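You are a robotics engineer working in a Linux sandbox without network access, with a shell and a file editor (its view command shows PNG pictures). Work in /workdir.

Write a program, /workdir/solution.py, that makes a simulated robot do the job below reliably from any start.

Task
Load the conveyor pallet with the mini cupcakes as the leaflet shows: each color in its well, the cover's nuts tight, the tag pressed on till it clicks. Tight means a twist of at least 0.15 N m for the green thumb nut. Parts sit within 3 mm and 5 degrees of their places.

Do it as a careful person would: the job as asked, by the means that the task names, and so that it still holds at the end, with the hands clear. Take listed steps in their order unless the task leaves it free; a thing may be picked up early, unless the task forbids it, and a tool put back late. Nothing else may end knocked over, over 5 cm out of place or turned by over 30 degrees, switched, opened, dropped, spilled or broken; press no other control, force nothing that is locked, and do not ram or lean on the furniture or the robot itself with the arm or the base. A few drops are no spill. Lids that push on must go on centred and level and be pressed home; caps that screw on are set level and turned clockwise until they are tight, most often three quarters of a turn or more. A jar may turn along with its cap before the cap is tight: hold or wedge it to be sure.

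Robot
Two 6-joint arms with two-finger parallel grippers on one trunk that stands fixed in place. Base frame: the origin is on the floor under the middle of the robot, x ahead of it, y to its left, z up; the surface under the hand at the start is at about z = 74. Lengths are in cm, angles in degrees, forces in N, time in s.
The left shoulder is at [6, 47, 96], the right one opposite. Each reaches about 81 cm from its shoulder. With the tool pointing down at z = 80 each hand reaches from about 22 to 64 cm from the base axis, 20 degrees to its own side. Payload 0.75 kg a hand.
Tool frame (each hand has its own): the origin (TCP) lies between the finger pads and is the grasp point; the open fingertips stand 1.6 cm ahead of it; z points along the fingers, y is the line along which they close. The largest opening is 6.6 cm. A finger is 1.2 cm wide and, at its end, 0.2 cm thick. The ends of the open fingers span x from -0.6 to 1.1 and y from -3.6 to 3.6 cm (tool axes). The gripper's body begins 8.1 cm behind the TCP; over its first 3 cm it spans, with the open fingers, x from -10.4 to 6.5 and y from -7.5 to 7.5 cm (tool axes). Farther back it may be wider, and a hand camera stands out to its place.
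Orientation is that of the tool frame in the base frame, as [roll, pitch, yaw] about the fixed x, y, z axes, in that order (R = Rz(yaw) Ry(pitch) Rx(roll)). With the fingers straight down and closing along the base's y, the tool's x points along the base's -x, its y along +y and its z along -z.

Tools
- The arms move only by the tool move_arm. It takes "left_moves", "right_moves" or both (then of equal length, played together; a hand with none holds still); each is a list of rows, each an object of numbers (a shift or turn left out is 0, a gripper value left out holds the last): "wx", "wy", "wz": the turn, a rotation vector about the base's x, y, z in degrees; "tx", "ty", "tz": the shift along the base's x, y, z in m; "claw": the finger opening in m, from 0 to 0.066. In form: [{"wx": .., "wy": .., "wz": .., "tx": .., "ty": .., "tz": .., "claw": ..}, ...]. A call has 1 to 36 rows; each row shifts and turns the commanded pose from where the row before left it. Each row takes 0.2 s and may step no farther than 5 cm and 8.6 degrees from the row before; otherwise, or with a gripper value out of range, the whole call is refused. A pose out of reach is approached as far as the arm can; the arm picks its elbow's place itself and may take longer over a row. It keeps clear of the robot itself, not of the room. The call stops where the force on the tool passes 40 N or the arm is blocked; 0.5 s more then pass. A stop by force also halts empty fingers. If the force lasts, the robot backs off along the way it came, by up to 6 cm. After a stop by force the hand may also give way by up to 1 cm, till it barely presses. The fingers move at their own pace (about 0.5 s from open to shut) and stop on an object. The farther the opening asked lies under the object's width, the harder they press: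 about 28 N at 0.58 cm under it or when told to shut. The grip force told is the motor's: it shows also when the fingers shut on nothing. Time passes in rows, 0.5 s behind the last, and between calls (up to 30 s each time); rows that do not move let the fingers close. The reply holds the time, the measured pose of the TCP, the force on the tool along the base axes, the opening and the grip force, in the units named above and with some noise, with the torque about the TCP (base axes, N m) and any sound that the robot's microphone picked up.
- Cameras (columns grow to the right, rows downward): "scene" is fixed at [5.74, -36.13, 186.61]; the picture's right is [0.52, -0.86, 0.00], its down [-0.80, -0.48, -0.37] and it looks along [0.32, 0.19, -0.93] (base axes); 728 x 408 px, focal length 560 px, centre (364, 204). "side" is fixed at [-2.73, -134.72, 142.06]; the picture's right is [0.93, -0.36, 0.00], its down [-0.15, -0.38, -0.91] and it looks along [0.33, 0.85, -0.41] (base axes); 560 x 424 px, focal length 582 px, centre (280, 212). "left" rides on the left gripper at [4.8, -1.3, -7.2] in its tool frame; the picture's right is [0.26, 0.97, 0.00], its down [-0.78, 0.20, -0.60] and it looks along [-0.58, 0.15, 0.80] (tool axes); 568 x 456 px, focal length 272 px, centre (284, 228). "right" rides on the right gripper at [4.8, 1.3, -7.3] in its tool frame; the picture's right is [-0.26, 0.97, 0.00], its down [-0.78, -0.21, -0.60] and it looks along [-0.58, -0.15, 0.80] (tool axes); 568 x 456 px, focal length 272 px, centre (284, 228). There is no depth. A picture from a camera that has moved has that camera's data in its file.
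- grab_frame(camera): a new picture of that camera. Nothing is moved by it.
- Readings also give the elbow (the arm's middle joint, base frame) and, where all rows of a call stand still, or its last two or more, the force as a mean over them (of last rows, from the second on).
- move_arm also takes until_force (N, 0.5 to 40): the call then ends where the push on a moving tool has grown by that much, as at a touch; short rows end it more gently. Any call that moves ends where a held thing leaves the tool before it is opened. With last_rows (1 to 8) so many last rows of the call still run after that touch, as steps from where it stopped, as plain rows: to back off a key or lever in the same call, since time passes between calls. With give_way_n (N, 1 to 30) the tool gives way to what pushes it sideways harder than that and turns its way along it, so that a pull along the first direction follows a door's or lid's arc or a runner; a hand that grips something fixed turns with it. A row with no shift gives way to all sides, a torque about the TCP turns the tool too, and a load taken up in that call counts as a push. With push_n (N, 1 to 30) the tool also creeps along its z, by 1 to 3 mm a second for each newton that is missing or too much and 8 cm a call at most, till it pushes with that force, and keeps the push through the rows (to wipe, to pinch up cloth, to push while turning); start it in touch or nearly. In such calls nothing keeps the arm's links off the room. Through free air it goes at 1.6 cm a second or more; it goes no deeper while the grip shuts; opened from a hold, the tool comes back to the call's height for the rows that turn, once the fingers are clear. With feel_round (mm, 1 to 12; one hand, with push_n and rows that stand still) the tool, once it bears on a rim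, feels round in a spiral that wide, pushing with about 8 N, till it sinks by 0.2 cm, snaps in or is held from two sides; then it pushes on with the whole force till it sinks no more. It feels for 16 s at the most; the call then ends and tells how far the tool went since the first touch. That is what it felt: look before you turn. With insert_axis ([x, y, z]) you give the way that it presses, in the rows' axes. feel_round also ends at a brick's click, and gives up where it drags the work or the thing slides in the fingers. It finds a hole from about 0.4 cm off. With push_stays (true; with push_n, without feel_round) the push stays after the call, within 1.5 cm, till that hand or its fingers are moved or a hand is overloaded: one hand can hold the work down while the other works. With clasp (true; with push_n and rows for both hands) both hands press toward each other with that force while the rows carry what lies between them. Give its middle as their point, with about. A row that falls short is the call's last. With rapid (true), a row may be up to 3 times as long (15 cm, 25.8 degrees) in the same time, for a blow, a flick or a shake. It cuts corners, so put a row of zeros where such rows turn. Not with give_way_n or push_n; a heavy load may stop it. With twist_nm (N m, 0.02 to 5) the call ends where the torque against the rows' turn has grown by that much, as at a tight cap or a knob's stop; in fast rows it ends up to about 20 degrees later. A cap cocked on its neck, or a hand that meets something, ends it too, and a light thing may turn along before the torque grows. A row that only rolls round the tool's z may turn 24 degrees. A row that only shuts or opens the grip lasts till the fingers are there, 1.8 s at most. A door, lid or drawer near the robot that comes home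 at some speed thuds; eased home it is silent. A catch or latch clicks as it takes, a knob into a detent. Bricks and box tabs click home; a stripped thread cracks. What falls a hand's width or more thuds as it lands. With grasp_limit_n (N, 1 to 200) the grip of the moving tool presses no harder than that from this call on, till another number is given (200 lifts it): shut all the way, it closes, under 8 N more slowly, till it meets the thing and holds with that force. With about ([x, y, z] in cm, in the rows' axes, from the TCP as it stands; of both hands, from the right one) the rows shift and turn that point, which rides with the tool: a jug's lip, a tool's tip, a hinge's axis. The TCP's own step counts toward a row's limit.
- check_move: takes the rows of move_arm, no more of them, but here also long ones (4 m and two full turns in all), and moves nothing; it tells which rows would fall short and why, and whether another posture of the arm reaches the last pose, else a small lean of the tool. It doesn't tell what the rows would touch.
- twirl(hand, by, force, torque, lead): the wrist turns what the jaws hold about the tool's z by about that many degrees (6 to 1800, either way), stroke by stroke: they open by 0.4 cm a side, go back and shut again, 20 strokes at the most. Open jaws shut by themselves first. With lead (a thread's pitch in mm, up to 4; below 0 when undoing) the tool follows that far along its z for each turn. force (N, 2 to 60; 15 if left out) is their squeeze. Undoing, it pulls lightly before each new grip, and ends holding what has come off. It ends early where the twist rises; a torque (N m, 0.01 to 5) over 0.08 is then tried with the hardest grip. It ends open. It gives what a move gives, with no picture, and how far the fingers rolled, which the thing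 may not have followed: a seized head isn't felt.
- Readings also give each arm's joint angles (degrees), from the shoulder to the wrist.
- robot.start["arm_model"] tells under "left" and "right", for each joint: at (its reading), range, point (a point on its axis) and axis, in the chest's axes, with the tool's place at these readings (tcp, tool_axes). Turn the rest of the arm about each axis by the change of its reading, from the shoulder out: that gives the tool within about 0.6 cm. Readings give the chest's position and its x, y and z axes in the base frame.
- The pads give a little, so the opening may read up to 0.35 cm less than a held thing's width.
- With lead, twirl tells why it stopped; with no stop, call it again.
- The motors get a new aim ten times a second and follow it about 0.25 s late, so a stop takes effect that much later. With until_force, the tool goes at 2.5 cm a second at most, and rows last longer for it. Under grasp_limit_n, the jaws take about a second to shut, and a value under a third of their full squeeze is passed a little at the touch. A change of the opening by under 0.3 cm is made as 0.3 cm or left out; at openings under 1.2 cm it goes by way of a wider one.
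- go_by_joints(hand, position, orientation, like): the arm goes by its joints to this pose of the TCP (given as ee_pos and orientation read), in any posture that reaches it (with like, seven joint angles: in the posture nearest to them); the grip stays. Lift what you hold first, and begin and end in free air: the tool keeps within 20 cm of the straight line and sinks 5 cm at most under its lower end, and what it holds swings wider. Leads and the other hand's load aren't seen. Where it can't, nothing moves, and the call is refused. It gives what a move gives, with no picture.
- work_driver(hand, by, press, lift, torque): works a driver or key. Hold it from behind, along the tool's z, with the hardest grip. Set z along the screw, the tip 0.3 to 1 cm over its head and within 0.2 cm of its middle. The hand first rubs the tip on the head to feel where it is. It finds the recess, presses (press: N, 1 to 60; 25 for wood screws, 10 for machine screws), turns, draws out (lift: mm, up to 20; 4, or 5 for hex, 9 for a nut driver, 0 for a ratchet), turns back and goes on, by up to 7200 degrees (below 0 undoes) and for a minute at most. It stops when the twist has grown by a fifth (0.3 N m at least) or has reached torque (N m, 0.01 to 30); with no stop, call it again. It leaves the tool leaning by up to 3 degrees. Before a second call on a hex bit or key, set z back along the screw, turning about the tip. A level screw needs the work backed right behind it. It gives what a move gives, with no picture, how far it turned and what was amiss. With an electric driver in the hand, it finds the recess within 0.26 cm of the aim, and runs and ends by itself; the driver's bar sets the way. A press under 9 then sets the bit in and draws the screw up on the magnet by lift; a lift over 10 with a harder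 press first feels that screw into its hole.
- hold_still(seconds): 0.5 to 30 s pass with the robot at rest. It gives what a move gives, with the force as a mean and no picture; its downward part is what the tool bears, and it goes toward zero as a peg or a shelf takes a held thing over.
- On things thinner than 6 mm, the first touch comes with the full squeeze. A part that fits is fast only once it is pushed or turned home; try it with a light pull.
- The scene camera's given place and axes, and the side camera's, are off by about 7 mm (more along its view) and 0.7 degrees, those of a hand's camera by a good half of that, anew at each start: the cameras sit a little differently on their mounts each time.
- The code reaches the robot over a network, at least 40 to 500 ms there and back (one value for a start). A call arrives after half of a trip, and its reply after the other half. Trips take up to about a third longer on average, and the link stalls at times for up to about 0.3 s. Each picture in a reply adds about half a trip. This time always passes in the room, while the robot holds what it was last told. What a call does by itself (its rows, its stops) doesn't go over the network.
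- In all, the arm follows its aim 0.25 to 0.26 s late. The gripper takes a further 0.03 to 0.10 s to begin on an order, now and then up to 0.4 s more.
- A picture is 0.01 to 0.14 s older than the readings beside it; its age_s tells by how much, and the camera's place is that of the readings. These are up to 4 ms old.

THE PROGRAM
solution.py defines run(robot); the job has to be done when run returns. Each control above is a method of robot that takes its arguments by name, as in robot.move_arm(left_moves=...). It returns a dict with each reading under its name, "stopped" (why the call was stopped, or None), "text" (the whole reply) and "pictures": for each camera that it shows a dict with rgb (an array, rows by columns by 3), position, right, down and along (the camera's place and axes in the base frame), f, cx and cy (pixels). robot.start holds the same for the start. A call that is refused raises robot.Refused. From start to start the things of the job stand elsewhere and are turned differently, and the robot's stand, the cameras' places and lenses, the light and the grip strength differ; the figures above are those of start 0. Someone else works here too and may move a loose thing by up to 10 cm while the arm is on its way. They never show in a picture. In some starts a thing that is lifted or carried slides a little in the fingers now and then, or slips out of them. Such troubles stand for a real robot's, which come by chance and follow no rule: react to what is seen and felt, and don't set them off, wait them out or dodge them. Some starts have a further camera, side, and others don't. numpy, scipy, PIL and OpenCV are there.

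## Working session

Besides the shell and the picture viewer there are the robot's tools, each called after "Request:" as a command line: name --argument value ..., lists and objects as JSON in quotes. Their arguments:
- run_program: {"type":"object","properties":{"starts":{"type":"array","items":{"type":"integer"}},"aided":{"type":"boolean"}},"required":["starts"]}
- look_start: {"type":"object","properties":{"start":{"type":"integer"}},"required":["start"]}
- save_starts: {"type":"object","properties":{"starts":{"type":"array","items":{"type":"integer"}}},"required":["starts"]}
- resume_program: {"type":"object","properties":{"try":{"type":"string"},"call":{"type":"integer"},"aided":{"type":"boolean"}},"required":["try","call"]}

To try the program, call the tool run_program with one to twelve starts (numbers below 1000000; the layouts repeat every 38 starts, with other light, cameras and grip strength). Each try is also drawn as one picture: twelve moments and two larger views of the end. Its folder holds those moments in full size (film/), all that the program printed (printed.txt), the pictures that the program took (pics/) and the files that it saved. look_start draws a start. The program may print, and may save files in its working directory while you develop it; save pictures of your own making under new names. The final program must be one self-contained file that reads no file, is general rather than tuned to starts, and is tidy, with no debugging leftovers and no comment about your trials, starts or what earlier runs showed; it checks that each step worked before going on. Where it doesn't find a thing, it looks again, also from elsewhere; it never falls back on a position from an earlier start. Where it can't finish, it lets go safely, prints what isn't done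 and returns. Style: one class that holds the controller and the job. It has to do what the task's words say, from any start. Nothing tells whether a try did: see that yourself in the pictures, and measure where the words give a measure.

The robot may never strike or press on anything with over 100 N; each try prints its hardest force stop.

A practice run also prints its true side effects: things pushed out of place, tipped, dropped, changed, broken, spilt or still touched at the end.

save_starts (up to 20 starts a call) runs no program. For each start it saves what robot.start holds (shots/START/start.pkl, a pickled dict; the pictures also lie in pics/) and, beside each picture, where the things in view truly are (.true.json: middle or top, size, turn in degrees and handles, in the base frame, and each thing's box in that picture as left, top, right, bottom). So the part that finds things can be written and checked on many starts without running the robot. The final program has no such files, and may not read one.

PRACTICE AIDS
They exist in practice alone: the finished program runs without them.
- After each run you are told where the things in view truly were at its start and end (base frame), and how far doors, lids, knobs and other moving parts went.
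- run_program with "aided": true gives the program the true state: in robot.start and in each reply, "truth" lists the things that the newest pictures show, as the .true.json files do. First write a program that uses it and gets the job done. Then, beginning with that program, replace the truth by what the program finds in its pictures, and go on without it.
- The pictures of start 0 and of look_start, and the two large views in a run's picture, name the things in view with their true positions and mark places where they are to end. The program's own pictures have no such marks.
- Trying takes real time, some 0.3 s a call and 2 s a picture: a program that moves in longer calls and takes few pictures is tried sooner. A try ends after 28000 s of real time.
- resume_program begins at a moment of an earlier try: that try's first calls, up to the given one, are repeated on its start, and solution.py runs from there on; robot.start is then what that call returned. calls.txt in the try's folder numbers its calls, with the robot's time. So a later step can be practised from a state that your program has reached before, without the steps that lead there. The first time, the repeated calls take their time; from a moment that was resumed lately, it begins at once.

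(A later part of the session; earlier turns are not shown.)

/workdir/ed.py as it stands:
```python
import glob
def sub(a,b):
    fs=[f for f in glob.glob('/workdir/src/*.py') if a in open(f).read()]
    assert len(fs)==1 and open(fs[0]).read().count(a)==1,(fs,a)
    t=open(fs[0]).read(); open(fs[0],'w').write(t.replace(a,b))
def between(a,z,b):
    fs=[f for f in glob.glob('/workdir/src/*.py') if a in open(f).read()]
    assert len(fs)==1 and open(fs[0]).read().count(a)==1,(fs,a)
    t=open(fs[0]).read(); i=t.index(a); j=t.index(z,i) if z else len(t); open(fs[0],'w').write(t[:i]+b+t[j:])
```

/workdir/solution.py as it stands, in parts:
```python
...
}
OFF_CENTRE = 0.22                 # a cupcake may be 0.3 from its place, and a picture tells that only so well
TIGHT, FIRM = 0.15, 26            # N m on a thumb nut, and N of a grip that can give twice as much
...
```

```bash
cd /workdir; cat runs/047_start3048/log.txt | sed -E 's/ +/ /g' | cut -c1-220; cat runs/047_start3048/printed.txt
```

```text
t5 run<<module><_run_code left [ 1. 19.5 100. ] err [ 0.05 -0.02 0.12] [-0.1 0.1 -0.1] F [-0.8, 0.4, -1.5] w 6.6 
t11 run<<module><_run_code right [ 1. -19.5 100. ] err [0.02 0.03 0.1 ] [ 0.1 -0.1 0.1] F [-0.7, 0.1, -1.6] w 6.6 
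== case 1 0
t16 travel<run<<module> left [35.85 9.35 86.53] err [ 0.02 -0.11 0.04] [-0.4 -0. 0.1] F [-2.3, 1.4, -0.7] w 6.6 
A [ -66.5 22.3 117.5 89.3 38.4 -125.3] []
t19 travel<run<<module> left [41.38 14.26 87.87] err [-0.02 -0.14 0.01] [-0.1 -0.2 -0.5] F [0.2, 0.8, 0.2] w 6.6 
B [-35.7 15.5 119.6 -80.6 17.1 97.8] []
== WITHDRAW
t22 rise<withdraw<withdraw left [41.41 14.38 91.87] err [ 0.02 -0.02 0.17] [-0.1 -0.4 -0.1] F [0.8, 0.8, -2.2] w 6.6 
before resume [-35.7 10.5 117.4 -59.6 19.8 75.6] []
after resume [-35.7 10.5 117.4 -59.4 19.8 75.4] []
t27 travel<park<withdraw left [ 1. 19.5 100. ] err [ 0.07 -0.1 -0.01] [-0. -0.1 0.2] F [1.0, 3.7, -1.8] w 6.6 
withdrawn True
P [-100.4 -13.9 116.5 -0.1 77.4 -0.1] []
== case 1 1
t31 travel<run<<module> left [41.38 14.26 87.87] err [-0.12 -0.11 0.07] [-0.2 0. -0.1] F [-2.6, 2.5, -1.3] w 6.6 
A [-35.6 15.7 119.4 -80.4 17.3 98.3] []
t34 travel<run<<module> left [35.85 9.35 86.53] err [ 0.09 0. -0.09] [-0.2 0.1 0.2] F [-0.9, 0.9, 0.6] w 6.6 
B [ -66.7 22.2 117.4 89.2 38.4 -125.3] []
== WITHDRAW
t37 rise<withdraw<withdraw left [35.79 9.33 90.65] err [-0.03 -0.15 0.15] [-0.5 -0.2 -0.3] F [-0.7, -0.4, -2.9] w 6.6 
before resume [ -66.6 16.7 116.1 80.3 39.3 -114.1] []
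after resume [ -66.6 16.7 116.1 80.7 39.2 -114.1] []
t42 travel<park<withdraw left [ 1. 19.5 100. ] err [0.02 0.02 0.05] [ 0. -0.2 0.1] F [0.9, -0.1, -0.7] w 6.6 
withdrawn True
P [-100.2 -13.8 116.5 -0.2 77.2 -0.1] []
== case 0 0
t46 travel<run<<module> left [35.85 9.35 86.53] err [-0. -0.24 0.05] [-0.3 -0. -0.3] F [-1.7, 4.1, -1.7] w 6.6 
A [ -66.5 22.3 117.6 89.2 38.5 -125.5] []
before resume [ -45.9 14.8 124. 174.9 6.4 -175.2] ['left hand out of reach, approached as far as the arm can: row 5 (row 5: joint 4, 6 at its end (1 is at the shoulder); short by 0.5 cm and 2.0 degrees)']
after resume [-45.8 14.7 116.9 3.4 11.4 -3.8] []
MISHAP the left arm hasn't followed its path
== WITHDRAW
t55 rise<withdraw<withdraw left [39.57 12.77 91.62] err [-0.14 0.16 -0.14] [ 0.4 0.1 -0.2] F [1.5, -2.7, -0.6] w 6.6 
before resume [-45.8 10.1 114. 1.4 18.6 -1.9] []
after resume [-45.8 10.1 114. 1.4 18.6 -1.8] []
t60 travel<park<withdraw left [ 1. 19.5 100. ] err [-0.05 -0.12 0.01] [-0. 0.3 0. ] F [0.4, 2.5, -1.2] w 6.6 
withdrawn True
P [-100.5 -14. 116.6 0.3 77.4 -0.5] []
== case 0 2
t64 travel<run<<module> left [35.22 10.54 85.43] err [-0.14 -0.12 -0.01] [-0.1 -0. -0.5] F [-1.3, 3.9, -2.3] w 6.6 
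A [ -66.4 22.4 117.2 81. 38.7 -125.5] []
before resume [ -45.7 14.8 123.8 167.2 4.6 -169.5] ['left hand out of reach, approached as far as the arm can: row 7 (row 7: joint 4, 6 at its end (1 is at the shoulder); short by 0.7 cm and 5.0 degrees)']
after resume [-45.6 14.7 117.9 6.7 10.4 -9.1] []
MISHAP the left arm hasn't followed its path
== WITHDRAW
t73 rise<withdraw<withdraw left [39.58 13.34 91.21] err [-0.11 0.12 -0.07] [0.1 0.3 0.1] F [-0.3, 0.2, -2.1] w 6.6 
before resume [-45.6 10. 115.3 4.2 17.4 -6.5] []
after resume [-45.6 9.9 115.3 3.8 17.4 -6.3] []
t78 travel<park<withdraw left [ 1. 19.5 100. ] err [-0. -0.09 0.14] [-0.1 0.2 -0.1] F [-0.4, 2.6, -2.3] w 6.6 
withdrawn True
P [-100.5 -13.8 116.7 0.2 77.2 -0.7] []
== case 0 3
t82 travel<run<<module> left [34.61 11.35 84.62] err [-0.13 -0.25 -0.02] [-0.1 0. -0.6] F [-1.7, 5.5, -1.7] w 6.6 
A [ -66.4 22.3 117.4 75.2 38.9 -125.8] []
before resume [ -45.4 14.6 123.4 165.1 2.8 -165.7] ['left hand out of reach, approached as far as the arm can: row 8 (row 8: joint 4, 6 at its end (1 is at the shoulder); short by 1.0 cm and 6.0 degrees)']
after resume [-45.2 14.5 118.2 4.5 10.3 -5. ] []
MISHAP the left arm hasn't followed its path
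== WITHDRAW
t92 rise<withdraw<withdraw left [39.61 13.54 91.23] err [-0.17 0.13 -0.08] [0. 0.4 0.2] F [2.7, -1.3, -1.4] w 6.6 
before resume [-45.2 9.8 115.4 3. 17.5 -3. ] []
after resume [-45.2 9.8 115.4 3.1 17.5 -3.1] []
t96 travel<park<withdraw left [ 1. 19.5 100. ] err [-0.18 -0.06 0.05] [-0.1 0. 0.1] F [0.9, 3.1, -2.2] w 6.6 
withdrawn True
P [-100. -13.8 116.6 -0. 77.4 0.2] []
```

```bash
cd /workdir && sleep 120; cat v/d0.txt v/d1.txt | cut -c1-330
```

```text
0 21s gr*:L0 SLIDE[-3.  9.][12, 0] ne:R0 pi:R18 wh:R6 br:R0 wh:L0 br:R0 pi:R0 co:L18 gr:R0 gr*:L30 gr:L0 or:R6 
1 29s gr*:L0 gr*:R18 SLIDE[-3.   7.5][6, 0] ne:R0 pi:R6 br:R0 wh:R18 wh:L0 br:R6 pi:R0 co:L18 gr:L0 gr:R0 or:R12 
2 17s SLIDE[-7.5  3. ][18, 0] ne:R12 wh:L12 br:L0 pi:R0 pi:L18 br:R24 wh:R0 co:L18 gr:L0 gr*:L18 gr:R0 or*:R0 or:L12 
3 21s br*:L0 br*:R0 SLIDE[-10.5  -1.5][0, 6] ne:R6 wh:R18 pi:L6 br:R0 br:L0 wh:L0 pi:R0 co:L12 gr:L0 gr*:L0 gr:R0 or:R12 
4 30s br*:L0 wh*:R0 pi*:R0 SLIDE[-7.5 -7.5][0, 0] ne:R0 br:R6 wh:R6 pi:L0 pi:R0 wh:L0 br:L6 co:L6 gr:L0 gr*:L0 gr:R0 or*:R35 or:R6 
5 30s wh*:L0 br*:R0 pi*:R6 gr*:L0 gr*:R0 SLIDE[-13.5  10.5][24, 0] ne:R0 wh:L24 pi:R6 br:R0 wh:L0 br:R6 pi:R0 co:L12 gr:R0 gr:L0 or:R6 
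6 21s br*:L0 wh*:R0 SLIDE[-10.5   0. ][12, 0] ne:R6 pi:R24 wh:R6 br:R0 br:L6 wh:L0 pi:R0 co:L18 gr:L0 gr*:L0 gr:R0 or:R6 
7 22s br*:L0 SLIDE[-3.  6.][0, 0] ne:R0 wh:R0 pi:L0 br:R0 wh:L0 br:L0 pi:R0 co:L6 gr:L0 gr*:L6 gr:R0 or:R12 
8 26s br*:L0 br*:R0 wh*:R0 SLIDE[-9.   1.5][6, 0] ne:R0 pi:R24 wh:R6 br:R0 br:L6 wh:L0 pi:R0 co:L12 gr:L0 gr:R0 or:R18 
9 25s br*:R0 wh*:R0 SLIDE[-9.  3.][12, 0] ne:R0 pi:R12 br:R0 wh:R0 wh:L0 br:R6 pi:R0 co:L18 gr:R0 gr:L0 or:R6 
10 21s gr*:L0 SLIDE[-1.5  4.5][6, 0] ne:R0 pi:R24 wh:R12 br:R0 br:R6 wh:L0 pi:R0 co:L18 gr:R0 gr:L0 or:R6 
19 21s br*:L0 SLIDE[-9.   1.5][0, 0] ne:R0 pi:R18 wh:R6 br:R0 br:L0 wh:L0 pi:R0 co:L6 gr:R0 gr:L0 or:R6 
20 19s gr*:R30 SLIDE[-3.   1.5][6, 0] ne:R0 br:R18 pi:R12 wh:R0 wh:L6 br:R6 pi:R0 co:L24 gr:R0 gr*:L24 gr:L0 or:R6 
21 27s br*:R6 or*:R0 SLIDE[-12.   -4.5][0, 0] ne:R0 pi:L0 br:R0 wh:R0 wh:L0 br:L0 pi:R6 co:L6 gr:L0 gr*:L0 gr:R0 or:R6 
22 26s br*:L0 wh*:R0 pi*:R0 SLIDE[-7.5  1.5][12, 0] ne:R6 pi:L24 wh:R18 br:R0 br:R6 wh:L0 pi:R0 co:L18 gr:L0 gr*:L0 gr:R0 or:R6 
23 22s wh*:L0 gr*:L0 SLIDE[-6.  3.][12, 0] ne:R0 pi:R18 wh:R6 br:R0 wh:L6 br:R6 pi:R0 co:L24 gr:L0 gr*:L24 gr:R0 or:R6 
24 19s SLIDE[-1.5 -1.5][0, 0] ne:R0 pi:R18 wh:R6 br:R0 wh:L0 br:R0 pi:R0 co:L24 gr:L0 gr*:L0 gr:R0 or:R6 
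25 20s pi*:R0 SLIDE[-3.  -1.5][0, 0] ne:R12 pi:L24 wh:R24 br:R0 br:R18 pi:R0 wh:L0 co:L24 gr:R0 gr:L0 or:R6 
26 23s gr*:R42 SLIDE[-1.5  3. ][6, 0] ne:R0 pi:R18 wh:R6 br:R0 wh:L0 br:R6 pi:R0 co:L24 gr:L0 gr:R0 or:R6 
27 22s br*:L0 wh*:L0 pi*:L18 SLIDE[-9.  0.][0, 0] ne:R12 br:L24 wh:L12 pi:L0 wh:L0 br:L0 pi:R0 co:L6 gr*:L24 gr:R0 gr:L0 or*:L35 or:R6 
28 24s br*:R0 br*:R0 SLIDE[-12.    1.5][12, 0] ne:R0 pi:R0 br:R0 wh:R0 wh:L0 br:R0 pi:R0 co:L24 gr:L0 gr*:L6 gr:R0 or:R6 
29 24s wh*:L0 gr*:L42 SLIDE[-1.5  4.5][6, 0] ne:R0 pi:R18 wh:R6 br:R0 wh:L0 br:R6 pi:R0 co:L24 gr:R0 gr:L0 or:R12 
```

```bash
cd /workdir && cat q11.py; python q11.py 045 | tail -32
```

```text
import pickle,glob,sys,numpy as np
np.set_printoptions(suppress=True,precision=3,linewidth=200)
C=lambda v:complex(v[0],v[1]); G=[]
for f in sorted(glob.glob('runs/%s_*/rec.pkl'%sys.argv[1])):
    R=pickle.load(open(f,'rb')); S={}
    dy=np.mean([(r['true']['yaw']-r['true']['eyaw']+180)%360-180 for r in R if r['true']])
    for r in R:
        head=np.exp(-1j*np.arctan2(-r['tool'][1,0],-r['tool'][0,0]))
        S.setdefault(tuple(r['seat']),[]).append(((r['true']['d']*np.exp(-1j*np.radians(r['true']['eyaw']+dy))-C(r['seat']))*head,(C(r['rel'][:2,3])-C(r['seat']))*head))
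    G+=S.values()
def st(name,v):
    v=np.array(v); print('%-20s n %d mean %.3f %.3f  sd %.3f %.3f'%(name,len(v),v.real.mean(),v.imag.mean(),v.real.std(),v.imag.std()),np.percentile(abs(v),[50,90,97,100]))
for k in (0,1,2,-1):
    S=[g[k] for g in G if len(g)>k]
    if S: st('true %d'%k,[s[0] for s in S]); st('est %d'%k,[s[1] for s in S])
true 0               n 57 mean 0.015 0.007  sd 0.127 0.073 [0.121 0.225 0.28  0.316]
est 0                n 57 mean -0.036 0.000  sd 0.092 0.046 [0.078 0.164 0.235 0.289]
true 1               n 15 mean 0.029 -0.006  sd 0.142 0.074 [0.117 0.276 0.289 0.29 ]
est 1                n 15 mean -0.011 -0.014  sd 0.100 0.040 [0.07  0.182 0.234 0.247]
true 2               n 3 mean 0.049 0.053  sd 0.035 0.061 [0.081 0.128 0.137 0.14 ]
est 2                n 3 mean -0.003 0.025  sd 0.035 0.057 [0.046 0.095 0.103 0.107]
true -1              n 57 mean 0.051 0.001  sd 0.092 0.075 [0.116 0.2   0.238 0.259]
est -1               n 57 mean -0.005 -0.003  sd 0.055 0.041 [0.057 0.109 0.115 0.117]
```

```bash
cd /workdir && python - <<'EOF'
from ed import *
sub('OFF_CENTRE = 0.22 ','OFF_CENTRE = 0.16 ')
EOF
cat src/*.py > solution.py; diff sol_042.py solution.py; awk 'length>120' solution.py; wc -l solution.py; grep -c '^class ' solution.py; python -m pyflakes solution.py 2>&1 | head; grep -n -i -E "truth|open\(|pickle|debug|start [0-9]|trial" solution.py; grep -E "BENT|UNREACH|HIT|HANDS|At " v/d0.txt v/d1.txt | cut -c1-400; cat v/d0.txt v/d1.txt | wc -l
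```

```text
25a26
> JOINT_SIGNS = {"left": np.array([-1, 1, 1, -1, 1, -1]), "right": np.ones(6)}
184,185c185
<     mirror = -SIDE[hand]
<     joints = rad(np.delete(reply[hand + "_joint angles"], 2)) * [mirror, 1, 1, mirror, 1, mirror]
---
>     joints = rad(np.delete(reply[hand + "_joint angles"], 2)) * JOINT_SIGNS[hand]
193a194,203
> def wrist_bent(hand, pose):
>     """The pose, set more upright if need be: where the wrist goes straight, its joints whirl to their ends."""
>     for _ in range(40):
>         joints = inverse(hand, pose)
>         if joints[4] > rad(10) and abs(joints[3]) < rad(110):
>             break
>         pose = frame(pose[:3, 3], rot(rot_z(joints[0])[:, 1] * rad(1)) @ pose[:3, :3])
>     return pose
> 
> 
207,208c217,218
<         pose = frame(start[:3, 3] + part * shift,
<                      Rotation.from_euler("ZYX", first + part * turn).as_matrix() @ DOWN)
---
>         pose = wrist_bent(hand, frame(start[:3, 3] + part * shift,
>                                       Rotation.from_euler("ZYX", first + part * turn).as_matrix() @ DOWN))
395,397c405,408
<     rays = (points - eye) / norm(points - eye, axis=1)[:, None]
<     lost = np.zeros(len(points), bool)
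<     before = points[:, None] - rays[:, None] * np.geomspace(0.5, 12, 24)[:, None]
---
>     distances = norm(points - eye, axis=1)[:, None]
>     rays, lost = (points - eye) / distances, np.zeros(len(points), bool)
>     backs = np.minimum(np.r_[np.geomspace(0.5, 3, 14), np.arange(3.5, 18, 0.5)], distances)
>     before = points[:, None] - rays[:, None] * backs[..., None]
608a620
> OFF_CENTRE = 0.16                 # a cupcake may be 0.3 from its place, and a picture tells that only so well
903a916,917
>             if "out of reach" in reply["text"]:
>                 break
931a946,950
>         astray = [hand for hand, (aim, _) in ends.items() if not self.has_arrived(hand, aim)]
>         for hand in astray:
>             self.resume_control(hand)
>         if astray:
>             raise RuntimeError(f"the {astray[0]} arm hasn't followed its path")
935a955,960
>     def has_arrived(self, hand, aim):
>         """Whether the arm has come near these joint angles, in its usual posture."""
>         joints, slack = self.arms[hand].joints, 0.9 if "out of reach" in self.reply["text"] else 3.0
>         short = pose_error(forward(hand, aim)[0], forward(hand, joints)[0])
>         return norm(short[:3]) < slack and norm(short[3:]) < rad(2.5 * slack) and joints[4] > 0
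> 
954c979,980
<         arm.command = forward(hand, arm.joints + self.lead(hand, arm.joints, 0.0))[0]
---
>         arm.command = wrist_bent(hand, forward(hand, arm.joints + self.lead(hand, arm.joints, 0.0))[0])
>         posture = np.insert(np.degrees(inverse(hand, arm.command)) * JOINT_SIGNS[hand], 2, 0)
956c982
<             hand=hand, position=arm.command[:3, 3].tolist(), like=list(self.reply[hand + "_joint angles"]),
---
>             hand=hand, position=arm.command[:3, 3].tolist(), like=posture.tolist(),
1136,1138c1162,1163
<     def take(self, part, plan):
<         hand = plan.hand
<         part.tried.append(yaw_of(self.pose(part) @ plan.hold) + np.pi)
---
>     def take(self, part, hand, hold):
>         part.tried.append(yaw_of(self.pose(part) @ hold) + np.pi)
1140c1165
<         self.reach_for(hand, part, plan.hold, GRIPS[part.kind].opening)
---
>         self.reach_for(hand, part, hold, GRIPS[part.kind].opening)
1142c1167
<         self.taken_from, self.hold = (part.parent, self.relation(part, part.parent)[0]), plan.hold
---
>         self.taken_from, self.hold = (part.parent, self.relation(part, part.parent)[0]), hold
1147c1172
<         if self.relation(part, hand)[0][2, 3] > inv(plan.hold)[2, 3] + 0.6:
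---
>         if self.relation(part, hand)[0][2, 3] > inv(hold)[2, 3] + 0.6:
1174a1200,1201
>         if part.kind == "cupcake":          # the fingers centre it, and from so near it looks a little farther off
>             held[:3, 3] = held[:3, 3] * (1, 0, 1) + (0.11, 0, -0.08)
1195a1223,1226
>     def drift(self, part, place):
>         """How far sideways the part is from a place on the pallet."""
>         return (self.relation(part, self.pallet)[0] - place)[:3, 3] * (1, 1, 0)
> 
1209c1240
<             drift = (self.relation(part, self.pallet)[0] - place)[:3, 3] * (1, 1, 0)
---
>             drift = self.drift(part, place)
1229a1261,1270
>     def centre(self, hand, goal):
>         """Lifts the hand a little and lowers it again, till it comes to rest right over the goal."""
>         aim = goal
>         for _ in range(5):
>             drift = (self.pose(hand) - goal)[:3, 3] * (1, 1, 0)
>             if norm(drift) < 0.08:
>                 break
>             aim = frame(-0.25 * drift) @ aim
>             self.move(hand, raised(aim, 0.6), aim, step=0.5, free=False)
> 
1233a1275,1276
>         if parent:
>             self.centre(hand, self.tool_for(hand, parent, place))
1279c1322
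<                     self.take(part, plan)
---
>                     self.take(part, plan.hand, plan.hold)
1291c1334
<                 self.take(part, plan)
---
>                 self.take(part, plan.hand, plan.hold)
1479a1523
>         """Sets the cupcake in its well; and anew, aiming off, while it stands far from the middle."""
1481,1482c1525,1533
<         self.set_down(hand, self.pallet, place)
<         self.check_seat(hand, cupcake, 0.6)
---
>         aim = place
>         for last in (False, False, True):
>             self.set_down(hand, self.pallet, aim)
>             self.check_seat(hand, cupcake, 0.6)
>             drift = self.drift(cupcake, place)
>             if last or norm(drift) < OFF_CENTRE:
>                 break
>             aim = frame(-0.6 * drift) @ aim
>             self.take(cupcake, hand, self.hold)
1714 solution.py
1
python3.13: No module named pyflakes
24
```

```bash
cd /workdir && cp solution.py sol_048.py && cp -r src src_048
```

```text
(no output)
```

Request:
run_program --starts '[4025,4026,4027,4028,4029,4030,4031,4032,4033,4034,4035,4036]'

```text
start 4025: the program ran to its end; ended at 1577 s after 764 calls; force stops 0; side effects: none; picture: runs/048_start4025/film.png
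truly, at the start (base frame, cm): conveyor pallet middle [56.5, -13.5, 75.9], turned -90.0 degrees; nest plate middle [54.7, -55.9, 75.8], turned 17.0 degrees; pink mini cupcake middle [37.1, -34.9, 76.7], turned -132.0 degrees; white mini cupcake middle [47.0, 8.6, 76.7], turned -115.0 degrees; brown mini cupcake middle [39.9, -10.5, 76.7], turned 13.0 degrees; white mini cupcake middle [34.9, -20.1, 76.7], turned 42.0 degrees; brown mini cupcake middle [41.0, -2.1, 76.7], turned 59.0 degrees; pink mini cupcake middle [54.5, -39.1, 76.7], turned -9.0 degrees; clear cover middle [48.4, 23.3, 77.9], turned -1.0 degrees; green thumb nut middle [44.5, -23.3, 74.8], turned -90.0 degrees; green thumb nut middle [34.3, -1.0, 74.8], turned -145.0 degrees; orange tag middle [64.2, -34.3, 74.9], turned 107.0 degrees
truly, at the end (base frame, cm): conveyor pallet middle [46.4, -5.2, 75.9], turned -84.0 degrees; nest plate middle [46.4, -5.3, 77.8], turned 96.0 degrees; pink mini cupcake middle [49.1, 1.9, 77.9], turned -128.0 degrees; white mini cupcake middle [42.4, 1.1, 77.9], turned -110.0 degrees; brown mini cupcake middle [43.0, -5.5, 77.9], turned 4.0 degrees; white mini cupcake middle [49.6, -5.0, 77.9], turned 3.0 degrees; brown mini cupcake middle [50.3, -11.7, 77.9], turned 50.0 degrees; pink mini cupcake middle [43.7, -12.4, 77.9], turned 26.0 degrees; clear cover middle [46.3, -5.3, 80.5], turned -84.0 degrees; green thumb nut middle [47.7, -18.9, 77.8], turned -128.0 degrees; green thumb nut middle [45.0, 8.4, 77.8], turned 95.0 degrees; orange tag middle [42.2, -19.5, 76.1], turned -170.0 degrees
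At 768 s: the green nut isn't where it should be
The pallet is loaded.

start 4026: the program ran to its end; ended at 1319 s after 632 calls; force stops 0; side effects: none; picture: runs/048_start4026/film.png
truly, at the start (base frame, cm): conveyor pallet middle [46.5, 6.5, 75.9], turned -90.0 degrees; nest plate middle [46.5, -32.0, 75.8], turned -22.0 degrees; pink mini cupcake middle [31.5, -6.3, 76.7], turned -163.0 degrees; white mini cupcake middle [35.1, 26.5, 76.7], turned -85.0 degrees; brown mini cupcake middle [28.5, 9.2, 76.7], turned 11.0 degrees; white mini cupcake middle [27.3, 2.5, 76.7], turned -88.0 degrees; brown mini cupcake middle [32.2, 18.2, 76.7], turned -53.0 degrees; pink mini cupcake middle [34.9, -15.1, 76.7], turned 148.0 degrees; clear cover middle [43.5, 40.4, 77.9], turned -8.0 degrees; green thumb nut middle [58.1, 5.6, 74.8], turned 95.0 degrees; green thumb nut middle [59.4, 26.5, 74.8], turned 93.0 degrees; orange tag middle [26.4, -16.1, 74.9], turned -63.0 degrees; cupcake pallet leaflet middle [74.3, 11.7, 87.3], turned -90.0 degrees
truly, at the end (base frame, cm): conveyor pallet middle [43.8, 0.2, 75.9], turned -90.0 degrees; nest plate middle [43.7, 0.2, 77.8], turned 90.0 degrees; pink mini cupcake middle [47.2, 6.9, 77.9], turned -148.0 degrees; white mini cupcake middle [40.4, 7.0, 77.9], turned -100.0 degrees; brown mini cupcake middle [46.9, -6.7, 77.9], turned -7.0 degrees; white mini cupcake middle [47.1, 0.3, 77.9], turned -14.0 degrees; brown mini cupcake middle [40.4, 0.3, 77.9], turned -25.0 degrees; pink mini cupcake middle [40.3, -6.6, 77.9], turned 147.0 degrees; clear cover middle [43.8, 0.1, 80.5], turned -90.0 degrees; green thumb nut middle [43.8, -13.5, 77.8], turned -10.0 degrees; green thumb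 nut middle [43.7, 13.9, 77.8], turned 91.0 degrees; orange tag middle [38.2, -13.6, 76.1], turned -32.0 degrees
The pallet is loaded.

start 4027: the program ran to its end; ended at 1367 s after 629 calls; force stops 0; side effects: none; picture: runs/048_start4027/film.png
truly, at the start (base frame, cm): conveyor pallet middle [46.5, -13.5, 75.9], turned -90.0 degrees; nest plate middle [42.8, -52.1, 75.8], turned -5.0 degrees; pink mini cupcake middle [25.7, -28.6, 76.7], turned 39.0 degrees; white mini cupcake middle [29.7, 6.5, 76.7], turned -101.0 degrees; brown mini cupcake middle [30.1, -9.9, 76.7], turned 10.0 degrees; white mini cupcake middle [28.6, -18.4, 76.7], turned 68.0 degrees; brown mini cupcake middle [30.8, -1.3, 76.7], turned -47.0 degrees; pink mini cupcake middle [35.5, -34.5, 76.7], turned -158.0 degrees; clear cover middle [49.5, 22.0, 77.9], turned 4.0 degrees; green thumb nut middle [48.0, 8.2, 74.8], turned -109.0 degrees; green thumb nut middle [43.1, 7.9, 74.8], turned -178.0 degrees; orange tag middle [59.9, -18.8, 74.9], turned -4.0 degrees; cupcake pallet leaflet middle [73.0, -23.9, 87.3], turned -92.0 degrees
truly, at the end (base frame, cm): conveyor pallet middle [43.7, -5.5, 75.9], turned -85.0 degrees; nest plate middle [43.7, -5.4, 77.8], turned 95.0 degrees; pink mini cupcake middle [40.9, -12.4, 77.9], turned 44.0 degrees; white mini cupcake middle [39.8, 1.0, 77.9], turned -81.0 degrees; brown mini cupcake middle [47.6, -12.1, 77.9], turned 0.0 degrees; white mini cupcake middle [47.1, -5.1, 77.9], turned 44.0 degrees; brown mini cupcake middle [40.3, -5.8, 77.9], turned -72.0 degrees; pink mini cupcake middle [46.4, 1.5, 77.9], turned -154.0 degrees; clear cover middle [43.7, -5.4, 80.5], turned -85.0 degrees; green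 thumb nut middle [44.9, -19.1, 77.8], turned -74.0 degrees; green thumb nut middle [42.5, 8.2, 77.8], turned 91.0 degrees; orange tag middle [39.3, -19.7, 76.1], turned 31.0 degrees
At 222 s: stopped in row 8 (right hand): the held thing left the tool; the commanded pose is now the measured one
The pallet is loaded.

start 4028: the program ran to its end; ended at 1451 s after 671 calls; force stops 0; side effects: none; picture: runs/048_start4028/film.png
truly, at the start (base frame, cm): conveyor pallet middle [46.6, -13.2, 75.9], turned -92.0 degrees; nest plate middle [54.9, -48.5, 75.8], turned -1.0 degrees; pink mini cupcake middle [26.2, -24.6, 76.7], turned 78.0 degrees; white mini cupcake middle [30.4, 8.5, 76.7], turned -110.0 degrees; brown mini cupcake middle [31.6, -7.5, 76.7], turned 3.0 degrees; white mini cupcake middle [26.0, -15.6, 76.7], turned -24.0 degrees; brown mini cupcake middle [24.4, -7.2, 76.7], turned 57.0 degrees; pink mini cupcake middle [39.6, -34.6, 76.7], turned 11.0 degrees; clear cover middle [51.0, 21.6, 77.9], turned -180.0 degrees; green thumb nut middle [50.6, 10.1, 74.8], turned -112.0 degrees; green thumb nut middle [60.9, 7.7, 74.8], turned 64.0 degrees; orange tag middle [48.7, -33.9, 74.9], turned 44.0 degrees; cupcake pallet leaflet middle [71.0, -16.9, 87.3], turned -89.0 degrees
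truly, at the end (base frame, cm): conveyor pallet middle [43.6, -5.2, 75.9], turned -86.0 degrees; nest plate middle [43.5, -5.2, 77.8], turned 94.0 degrees; pink mini cupcake middle [40.5, -12.1, 77.9], turned 80.0 degrees; white mini cupcake middle [39.8, 1.5, 77.9], turned -95.0 degrees; brown mini cupcake middle [47.3, -11.8, 77.9], turned 5.0 degrees; white mini cupcake middle [47.0, -5.0, 77.9], turned -100.0 degrees; brown mini cupcake middle [40.2, -5.3, 77.9], turned 45.0 degrees; pink mini cupcake middle [46.6, 1.7, 77.9], turned 59.0 degrees; clear cover middle [43.7, -5.2, 80.5], turned 94.0 degrees; green thumb nut middle [44.4, -18.8, 77.8], turned 15.0 degrees; green thumb nut middle [42.8, 8.5, 77.8], turned -104.0 degrees; orange tag middle [38.9, -19.3, 76.1], turned 106.0 degrees
At 969 s: the green nut isn't where it should be
The pallet is loaded.

start 4029: the program ran to its end; ended at 1526 s after 794 calls; force stops 0; side effects: none; picture: runs/048_start4029/film.png
truly, at the start (base frame, cm): conveyor pallet middle [41.5, -13.5, 75.9], turned -90.0 degrees; nest plate middle [37.1, -53.9, 75.8], turned 139.0 degrees; pink mini cupcake middle [43.8, -34.4, 76.7], turned 3.0 degrees; white mini cupcake middle [23.6, 5.9, 76.7], turned -92.0 degrees; brown mini cupcake middle [23.7, -12.4, 76.7], turned 24.0 degrees; white mini cupcake middle [20.5, -23.0, 76.7], turned -28.0 degrees; brown mini cupcake middle [26.2, -2.0, 76.7], turned -56.0 degrees; pink mini cupcake middle [26.9, -33.3, 76.7], turned 148.0 degrees; clear cover middle [34.2, 20.7, 77.9], turned 170.0 degrees; green thumb nut middle [31.8, 7.1, 74.8], turned -109.0 degrees; green thumb nut middle [19.6, -2.8, 74.8], turned -149.0 degrees; orange tag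 middle [53.2, -17.8, 74.9], turned -21.0 degrees; cupcake pallet leaflet middle [68.9, -6.8, 87.3], turned -90.0 degrees
truly, at the end (base frame, cm): conveyor pallet middle [38.1, -7.1, 75.9], turned -87.0 degrees; nest plate middle [38.2, -7.1, 77.8], turned -87.0 degrees; pink mini cupcake middle [41.3, 0.0, 77.9], turned 38.0 degrees; white mini cupcake middle [34.4, -0.5, 77.9], turned 33.0 degrees; brown mini cupcake middle [41.9, -13.6, 77.9], turned 47.0 degrees; white mini cupcake middle [41.6, -6.8, 77.9], turned 156.0 degrees; brown mini cupcake middle [34.8, -7.2, 77.9], turned -68.0 degrees; pink mini cupcake middle [35.2, -14.0, 77.9], turned 167.0 degrees; clear cover middle [38.1, -7.0, 80.5], turned 93.0 degrees; green thumb nut middle [37.3, 6.6, 77.8], turned -173.0 degrees; green thumb nut middle [19.6, -2.8, 74.8], turned -149.0 degrees; orange tag middle [53.1, -36.5, 74.9], turned -34.0 degrees
At 388 s: the brown cupcake isn't where it should be
At 1057 s: no hand can bring the green nut to its place
At 1170 s: no hand can bring the green nut to its place
At 1282 s: no hand can bring the green nut to its place
At 1402 s: no hand can bring the green nut to its place
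At 1518 s: no hand can bring the green nut to its place
Not done: green nut, orange tag

start 4030: the program ran to its end; ended at 1405 s after 707 calls; force stops 0; side effects: none; picture: runs/048_start4030/film.png
truly, at the start (base frame, cm): conveyor pallet middle [53.8, -4.6, 75.9], turned 79.0 degrees; nest plate middle [50.2, -36.6, 75.8], turned -178.0 degrees; pink mini cupcake middle [32.2, -11.1, 76.7], turned 75.0 degrees; white mini cupcake middle [40.8, 22.2, 76.7], turned -37.0 degrees; brown mini cupcake middle [32.1, 4.9, 76.7], turned -4.0 degrees; white mini cupcake middle [34.1, -3.7, 76.7], turned 67.0 degrees; brown mini cupcake middle [49.3, 23.9, 76.7], turned -72.0 degrees; pink mini cupcake middle [30.3, -23.8, 76.7], turned 174.0 degrees; clear cover middle [52.7, 42.9, 77.9], turned 150.0 degrees; green thumb nut middle [62.7, 19.6, 74.8], turned -22.0 degrees; green thumb nut middle [51.5, 17.3, 74.8], turned 36.0 degrees; orange tag middle [43.4, -25.1, 74.9], turned -126.0 degrees
truly, at the end (base frame, cm): conveyor pallet middle [45.0, -1.8, 75.9], turned 83.0 degrees; nest plate middle [45.1, -1.9, 77.8], turned -97.0 degrees; pink mini cupcake middle [49.2, 4.5, 77.9], turned 94.0 degrees; white mini cupcake middle [41.8, -1.5, 77.9], turned -44.0 degrees; brown mini cupcake middle [48.5, -2.3, 77.9], turned -72.0 degrees; white mini cupcake middle [47.6, -9.1, 77.9], turned 108.0 degrees; brown mini cupcake middle [42.6, 5.1, 77.9], turned -97.0 degrees; pink mini cupcake middle [40.8, -8.1, 77.9], turned -178.0 degrees; clear cover middle [45.1, -1.8, 80.5], turned 83.0 degrees; green thumb nut middle [43.4, -15.4, 77.8], turned -39.0 degrees; green thumb nut middle [46.7, 11.8, 77.8], turned -79.0 degrees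; orange tag middle [52.2, 11.2, 76.1], turned -164.0 degrees
At 73 s: the white cupcake isn't where it should be
The pallet is loaded.

start 4031: the program ran to its end; ended at 1621 s after 651 calls; force stops 0; side effects: none; picture: runs/048_start4031/film.png
truly, at the start (base frame, cm): conveyor pallet middle [53.1, 1.1, 75.9], turned -86.0 degrees; nest plate middle [51.1, -39.9, 75.8], turned 2.0 degrees; pink mini cupcake middle [31.1, -7.7, 76.7], turned 57.0 degrees; white mini cupcake middle [29.4, 11.7, 76.7], turned -94.0 degrees; brown mini cupcake middle [34.8, 3.0, 76.7], turned 0.0 degrees; white mini cupcake middle [29.7, 21.0, 76.7], turned 90.0 degrees; brown mini cupcake middle [37.2, 10.4, 76.7], turned -27.0 degrees; pink mini cupcake middle [49.1, -26.6, 76.7], turned 93.0 degrees; clear cover middle [46.8, 42.5, 77.9], turned -108.0 degrees; green thumb nut middle [35.4, 22.2, 74.8], turned 122.0 degrees; green thumb nut middle [52.2, 22.6, 74.8], turned 93.0 degrees; orange tag middle [61.0, -20.7, 74.9], turned -154.0 degrees
truly, at the end (base frame, cm): conveyor pallet middle [42.9, -0.4, 75.9], turned -84.0 degrees; nest plate middle [42.9, -0.4, 77.8], turned 96.0 degrees; pink mini cupcake middle [45.7, 6.6, 77.9], turned 78.0 degrees; white mini cupcake middle [46.2, -0.1, 77.9], turned -164.0 degrees; brown mini cupcake middle [46.8, -6.9, 77.9], turned -10.0 degrees; white mini cupcake middle [38.9, 6.1, 77.9], turned 96.0 degrees; brown mini cupcake middle [39.6, -0.8, 77.9], turned 9.0 degrees; pink mini cupcake middle [40.1, -7.6, 77.9], turned 114.0 degrees; clear cover middle [43.0, -0.4, 80.5], turned -84.0 degrees; green thumb nut middle [41.6, 13.2, 77.8], turned 33.0 degrees; green thumb nut middle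 [44.3, -14.1, 77.8], turned 100.0 degrees; orange tag middle [38.8, -14.7, 76.1], turned -120.0 degrees
The pallet is loaded.

start 4032: the program ran to its end; ended at 1368 s after 682 calls; force stops 0; side effects: none; picture: runs/048_start4032/film.png
truly, at the start (base frame, cm): conveyor pallet middle [46.5, 6.5, 75.9], turned -90.0 degrees; nest plate middle [50.7, -28.5, 75.8], turned 39.0 degrees; pink mini cupcake middle [31.9, -9.1, 76.7], turned 172.0 degrees; white mini cupcake middle [29.2, 18.3, 76.7], turned 8.0 degrees; brown mini cupcake middle [33.6, 10.9, 76.7], turned 110.0 degrees; white mini cupcake middle [33.0, 3.4, 76.7], turned 59.0 degrees; brown mini cupcake middle [41.7, 27.1, 76.7], turned 124.0 degrees; pink mini cupcake middle [25.0, -0.1, 76.7], turned 155.0 degrees; clear cover middle [40.5, 43.0, 77.9], turned -6.0 degrees; green thumb nut middle [55.0, 30.4, 74.8], turned -115.0 degrees; green thumb nut middle [48.1, 27.0, 74.8], turned -92.0 degrees; orange tag middle [64.9, -10.2, 74.9], turned 2.0 degrees; cupcake pallet leaflet middle [70.6, 17.4, 87.3], turned -96.0 degrees
truly, at the end (base frame, cm): conveyor pallet middle [39.1, -0.6, 75.9], turned -87.0 degrees; nest plate middle [39.2, -0.5, 77.8], turned 93.0 degrees; pink mini cupcake middle [36.2, -7.5, 77.9], turned 159.0 degrees; white mini cupcake middle [35.5, 6.1, 77.9], turned 10.0 degrees; brown mini cupcake middle [42.9, -7.2, 77.9], turned 144.0 degrees; white mini cupcake middle [42.6, -0.4, 77.9], turned 17.0 degrees; brown mini cupcake middle [35.9, -0.7, 77.9], turned 126.0 degrees; pink mini cupcake middle [42.2, 6.5, 77.9], turned 157.0 degrees; clear cover middle [39.2, -0.5, 80.5], turned -87.0 degrees; green thumb nut middle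 [39.9, -14.2, 77.8], turned 21.0 degrees; green thumb nut middle [38.3, 13.1, 77.8], turned 175.0 degrees; orange tag middle [34.3, -14.7, 76.1], turned 79.0 degrees
The pallet is loaded.

start 4033: the program ran to its end; ended at 1520 s after 676 calls; force stops 0; side effects: none; picture: runs/048_start4033/film.png
truly, at the start (base frame, cm): conveyor pallet middle [50.0, -16.7, 75.9], turned -93.0 degrees; nest plate middle [48.2, -55.1, 75.8], turned 151.0 degrees; pink mini cupcake middle [33.7, -26.5, 76.7], turned -73.0 degrees; white mini cupcake middle [55.0, 6.1, 76.7], turned 94.0 degrees; brown mini cupcake middle [36.9, -11.1, 76.7], turned 7.0 degrees; white mini cupcake middle [34.4, 6.7, 76.7], turned 71.0 degrees; brown mini cupcake middle [24.3, 1.3, 76.7], turned 167.0 degrees; pink mini cupcake middle [25.2, -30.1, 76.7], turned 69.0 degrees; clear cover middle [38.7, 28.3, 77.9], turned 89.0 degrees; green thumb nut middle [30.8, -6.2, 74.8], turned 79.0 degrees; green thumb nut middle [43.0, 7.6, 74.8], turned -93.0 degrees; orange tag middle [48.5, -36.8, 74.9], turned -92.0 degrees; cupcake pallet leaflet middle [74.7, -14.7, 87.3], turned -88.0 degrees
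truly, at the end (base frame, cm): conveyor pallet middle [36.6, -6.7, 75.9], turned -91.0 degrees; nest plate middle [36.6, -6.6, 77.8], turned -91.0 degrees; pink mini cupcake middle [33.0, -13.3, 77.9], turned -60.0 degrees; white mini cupcake middle [40.1, -6.8, 77.9], turned 137.0 degrees; brown mini cupcake middle [39.8, -13.5, 77.9], turned 5.0 degrees; white mini cupcake middle [33.4, 0.2, 77.9], turned 82.0 degrees; brown mini cupcake middle [33.2, -6.7, 77.9], turned 166.0 degrees; pink mini cupcake middle [40.3, 0.1, 77.9], turned 82.0 degrees; clear cover middle [36.6, -6.6, 80.5], turned 89.0 degrees; green thumb nut middle [36.3, -20.4, 77.8], turned 29.0 degrees; green thumb nut middle [36.9, 7.0, 77.8], turned 170.0 degrees; orange tag middle [30.7, -20.4, 76.1], turned -20.0 degrees
The pallet is loaded.

start 4034: the program ran to its end; ended at 1505 s after 678 calls; force stops 0; side effects: none; picture: runs/048_start4034/film.png
truly, at the start (base frame, cm): conveyor pallet middle [54.4, -2.8, 75.9], turned -99.0 degrees; nest plate middle [45.6, -40.1, 75.8], turned -93.0 degrees; pink mini cupcake middle [29.9, -15.5, 76.7], turned 147.0 degrees; white mini cupcake middle [33.1, 18.7, 76.7], turned -108.0 degrees; brown mini cupcake middle [39.6, 1.5, 76.7], turned 7.0 degrees; white mini cupcake middle [39.4, -11.0, 76.7], turned 39.0 degrees; brown mini cupcake middle [30.9, 9.9, 76.7], turned 84.0 degrees; pink mini cupcake middle [32.4, -31.7, 76.7], turned 99.0 degrees; clear cover middle [54.9, 38.2, 77.9], turned -27.0 degrees; green thumb nut middle [57.7, 20.3, 74.8], turned 25.0 degrees; green thumb nut middle [50.5, 19.4, 74.8], turned -61.0 degrees; orange tag middle [60.4, -25.6, 74.9], turned -179.0 degrees
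truly, at the end (base frame, cm): conveyor pallet middle [44.3, -3.9, 75.9], turned -96.0 degrees; nest plate middle [44.4, -3.9, 77.8], turned -96.0 degrees; pink mini cupcake middle [40.3, -10.2, 77.9], turned 140.0 degrees; white mini cupcake middle [41.8, 3.3, 77.9], turned -114.0 degrees; brown mini cupcake middle [46.9, -10.9, 77.9], turned -15.0 degrees; white mini cupcake middle [47.7, -4.3, 77.9], turned 17.0 degrees; brown mini cupcake middle [41.0, -3.5, 77.9], turned 107.0 degrees; pink mini cupcake middle [48.6, 2.6, 77.9], turned 92.0 degrees; clear cover middle [44.4, -3.9, 80.5], turned -96.0 degrees; green thumb nut middle [42.8, -17.5, 77.8], turned 19.0 degrees; green thumb nut middle [45.8, 9.7, 77.8], turned -174.0 degrees; orange tag middle [37.2, -17.0, 76.1], turned -110.0 degrees
The pallet is loaded.

start 4035: the program ran to its end; ended at 1577 s after 664 calls; force stops 0; side effects: none; picture: runs/048_start4035/film.png
truly, at the start (base frame, cm): conveyor pallet middle [42.3, -7.8, 75.9], turned -91.0 degrees; nest plate middle [41.0, -51.0, 75.8], turned -68.0 degrees; pink mini cupcake middle [23.6, -5.9, 76.7], turned 102.0 degrees; white mini cupcake middle [26.7, 4.7, 76.7], turned 28.0 degrees; brown mini cupcake middle [26.8, -21.9, 76.7], turned 79.0 degrees; white mini cupcake middle [25.2, -14.0, 76.7], turned -66.0 degrees; brown mini cupcake middle [36.5, 13.8, 76.7], turned 110.0 degrees; pink mini cupcake middle [41.8, -28.8, 76.7], turned 156.0 degrees; clear cover middle [43.3, 33.4, 77.9], turned 14.0 degrees; green thumb nut middle [43.2, 17.4, 74.8], turned -160.0 degrees; green thumb nut middle [53.9, 9.3, 74.8], turned -78.0 degrees; orange tag middle [55.1, -8.6, 74.9], turned 70.0 degrees
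truly, at the end (base frame, cm): conveyor pallet middle [39.2, -2.8, 75.9], turned -86.0 degrees; nest plate middle [39.2, -2.8, 77.8], turned 95.0 degrees; pink mini cupcake middle [42.2, 4.3, 77.9], turned -135.0 degrees; white mini cupcake middle [35.3, 3.7, 77.9], turned 47.0 degrees; brown mini cupcake middle [43.3, -9.2, 77.9], turned 83.0 degrees; white mini cupcake middle [42.6, -2.6, 77.9], turned -77.0 degrees; brown mini cupcake middle [35.9, -2.9, 77.9], turned 129.0 degrees; pink mini cupcake middle [36.5, -9.7, 77.9], turned 176.0 degrees; clear cover middle [39.2, -2.8, 80.5], turned -85.0 degrees; green thumb nut middle [38.2, 10.9, 77.8], turned 79.0 degrees; green thumb nut middle [40.3, -16.4, 77.8], turned -127.0 degrees; orange tag middle [34.7, -17.0, 76.1], turned 130.0 degrees
At 1106 s: the green nut isn't where it should be
The pallet is loaded.

start 4036: the program ran to its end; ended at 1408 s after 648 calls; force stops 0; side effects: none; picture: runs/048_start4036/film.png
truly, at the start (base frame, cm): conveyor pallet middle [51.0, -3.6, 75.9], turned -94.0 degrees; nest plate middle [49.4, -40.2, 75.8], turned 11.0 degrees; pink mini cupcake middle [53.5, -25.5, 76.7], turned -37.0 degrees; white mini cupcake middle [29.4, 15.7, 76.7], turned -109.0 degrees; brown mini cupcake middle [37.5, -3.7, 76.7], turned -18.0 degrees; white mini cupcake middle [31.9, -13.6, 76.7], turned -121.0 degrees; brown mini cupcake middle [37.1, 3.9, 76.7], turned -60.0 degrees; pink mini cupcake middle [36.9, -24.4, 76.7], turned 99.0 degrees; clear cover middle [45.2, 40.3, 77.9], turned 153.0 degrees; green thumb nut middle [44.7, 22.6, 74.8], turned 92.0 degrees; green thumb nut middle [30.8, 3.9, 74.8], turned 77.0 degrees; orange tag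 middle [62.0, -24.3, 74.9], turned 96.0 degrees
truly, at the end (base frame, cm): conveyor pallet middle [45.8, -3.4, 75.9], turned -91.0 degrees; nest plate middle [45.9, -3.3, 77.8], turned 89.0 degrees; pink mini cupcake middle [42.3, -10.2, 77.9], turned -23.0 degrees; white mini cupcake middle [42.6, 3.4, 77.9], turned -94.0 degrees; brown mini cupcake middle [49.2, -10.3, 77.9], turned -34.0 degrees; white mini cupcake middle [49.2, -3.5, 77.9], turned 177.0 degrees; brown mini cupcake middle [42.6, -3.3, 77.9], turned -93.0 degrees; pink mini cupcake middle [49.3, 3.3, 77.9], turned 126.0 degrees; clear cover middle [45.8, -3.4, 80.5], turned 89.0 degrees; green thumb nut middle [46.1, 10.3, 77.8], turned -17.0 degrees; green thumb nut middle [45.6, -17.1, 77.8], turned 91.0 degrees; orange tag middle [40.0, -17.1, 76.1], turned 156.0 degrees
The pallet is loaded.
```

View /workdir/runs/048_start4029/film.png

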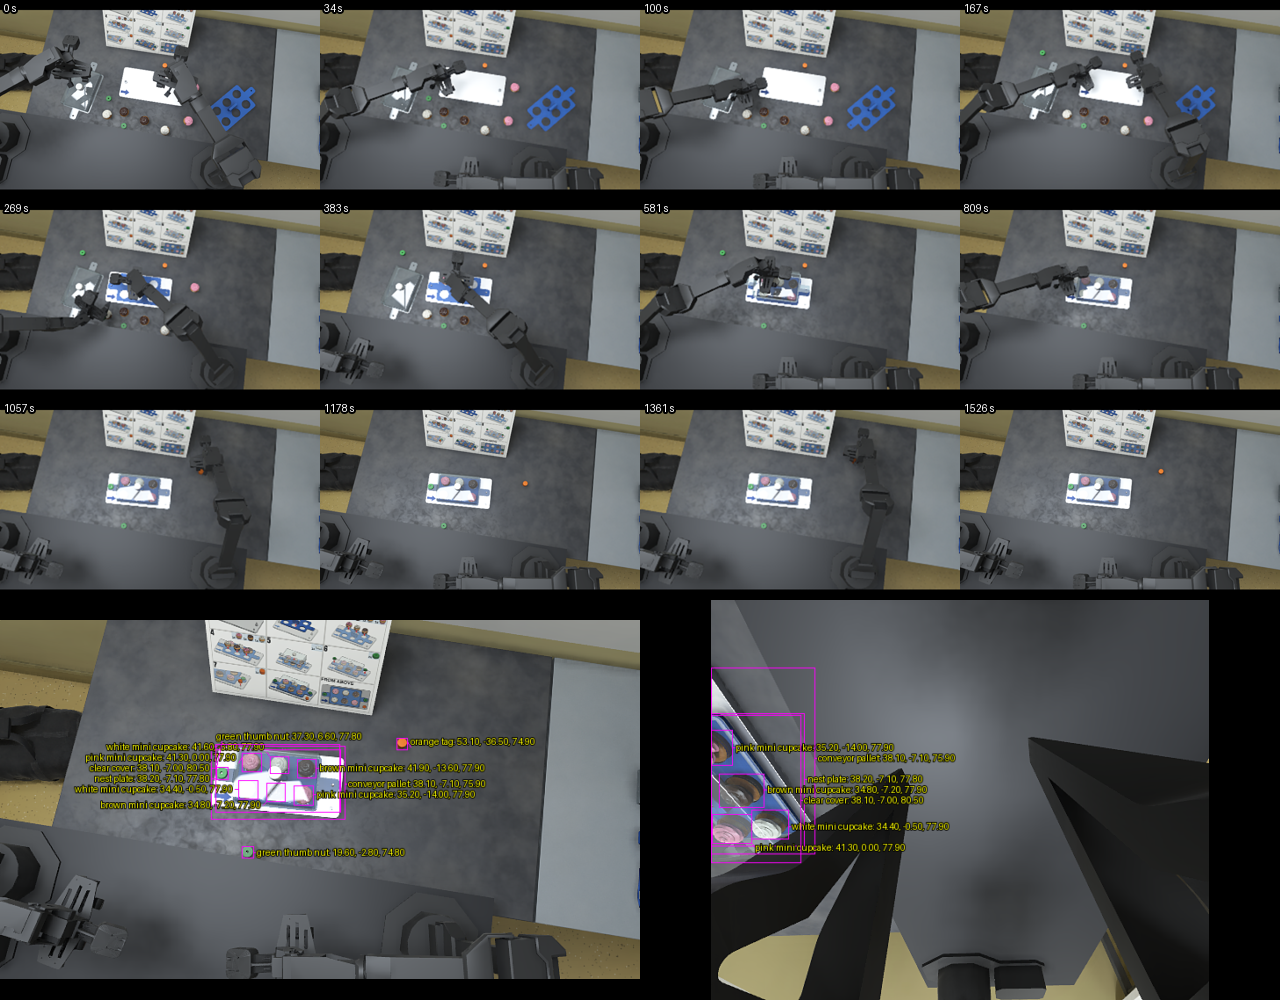

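```bash
cd /workdir; grep -E "BENT|UNREACH|HIT|HANDS|At " v/d0.txt v/d1.txt | cut -c1-400; cat v/d0.txt v/d1.txt | wc -l; ls shots | tr '\n' ' '; cat lib0.py | head -20; cat chk.py; grep -l "41.5, -13.5, 75.9" runs/*/log.txt | head -20; ls runs | awk -F'start' '{ if ($2%38==1) print }'
```

```text
36
0 1 10 11 12 13 14 15 16 17 18 19 2 20 21 22 23 24 25 26 27 28 29 3 30 31 32 33 34 35 36 37 4 5 6 7 8 9 import numpy as np, json, pickle, cv2
def load(s): return pickle.load(open(f'/workdir/shots/{s}/start.pkl','rb'))
def truth(s):
    d=[]
    for c in ['scene','side','left','right']:
        try: t=json.load(open(f'/workdir/shots/{s}/pics/000_{c}.true.json'))['things']
        except: continue
        d+=[a for a in t if not any(a['name']==b['name'] and a['centre']==b['centre'] for b in d)]
    return d
def proj(p,P):
    P=np.asarray(P,float)-p['position']
    z=P@p['along']
    return np.stack([p['cx']+p['f']*(P@p['right'])/z,p['cy']+p['f']*(P@p['down'])/z],-1)
def rect(p,o,ex,ey,w,h,res):
    u,v=np.meshgrid((np.arange(int(w*res))+.5)/res,(np.arange(int(h*res))+.5)/res)
    P=np.asarray(o)+u[...,None]*np.asarray(ex)+v[...,None]*np.asarray(ey)
    q=proj(p,P).astype(np.float32)
    return cv2.remap(p['rgb'],q[...,0]-.5,q[...,1]-.5,cv2.INTER_CUBIC)
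# rows: start | pallet x y yaw | nest x y yaw | pink white brown white brown pink (x y) | cover x y yaw | nut nut tag (x y)
import sys,numpy as np
W={'p':[(-6.8,3.4),(6.8,-3.4)],'w':[(0,3.4),(-6.8,-3.4)],'b':[(6.8,3.4),(0,-3.4)]}
for l in sys.stdin:
    v=[float(x) for x in l.split()]; s=int(v[0]); P=np.array(v[1:3]); z=lambda i:complex(*(np.array(v[i:i+2])-P))
    yaw=np.angle((z(22)-z(24))*np.sign(((z(22)-z(24))*np.exp(-1j*np.radians(v[3]))).real)); r=np.exp(-1j*yaw)
    d=lambda i,S:min(abs(z(i)*r-complex(*q)) for q in S); a=lambda t:abs((t-v[3]+90)%180-90)
    print(s,'nest %.2f/%d'%(d(4,[(0,0)]),a(v[6])),'cakes',' '.join('%.2f'%d(7+2*k,W[c]) for k,c in enumerate('pwbwbp')),'cover %.2f/%d'%(d(19,[(0,0)]),a(v[21])),'nuts',*('%.2f'%d(i,[(13.7,0),(-13.7,0)]) for i in(22,24)),'tag %.2f'%d(26,[(13.8,-5.6)]))
runs/027_start1/log.txt
runs/028_start1/log.txt
runs/031_start39/log.txt
runs/044_start3041/log.txt
015_start1
027_start1
028_start1
031_start39
038_start2015
044_start3041
048_start4029
```

Request:
save_starts --starts '[4029]'

```text
shots/4029: start.pkl, pics/000_scene.true.json, pics/000_right.true.json, pics/000_left.true.json, pics/000_side.true.json
```

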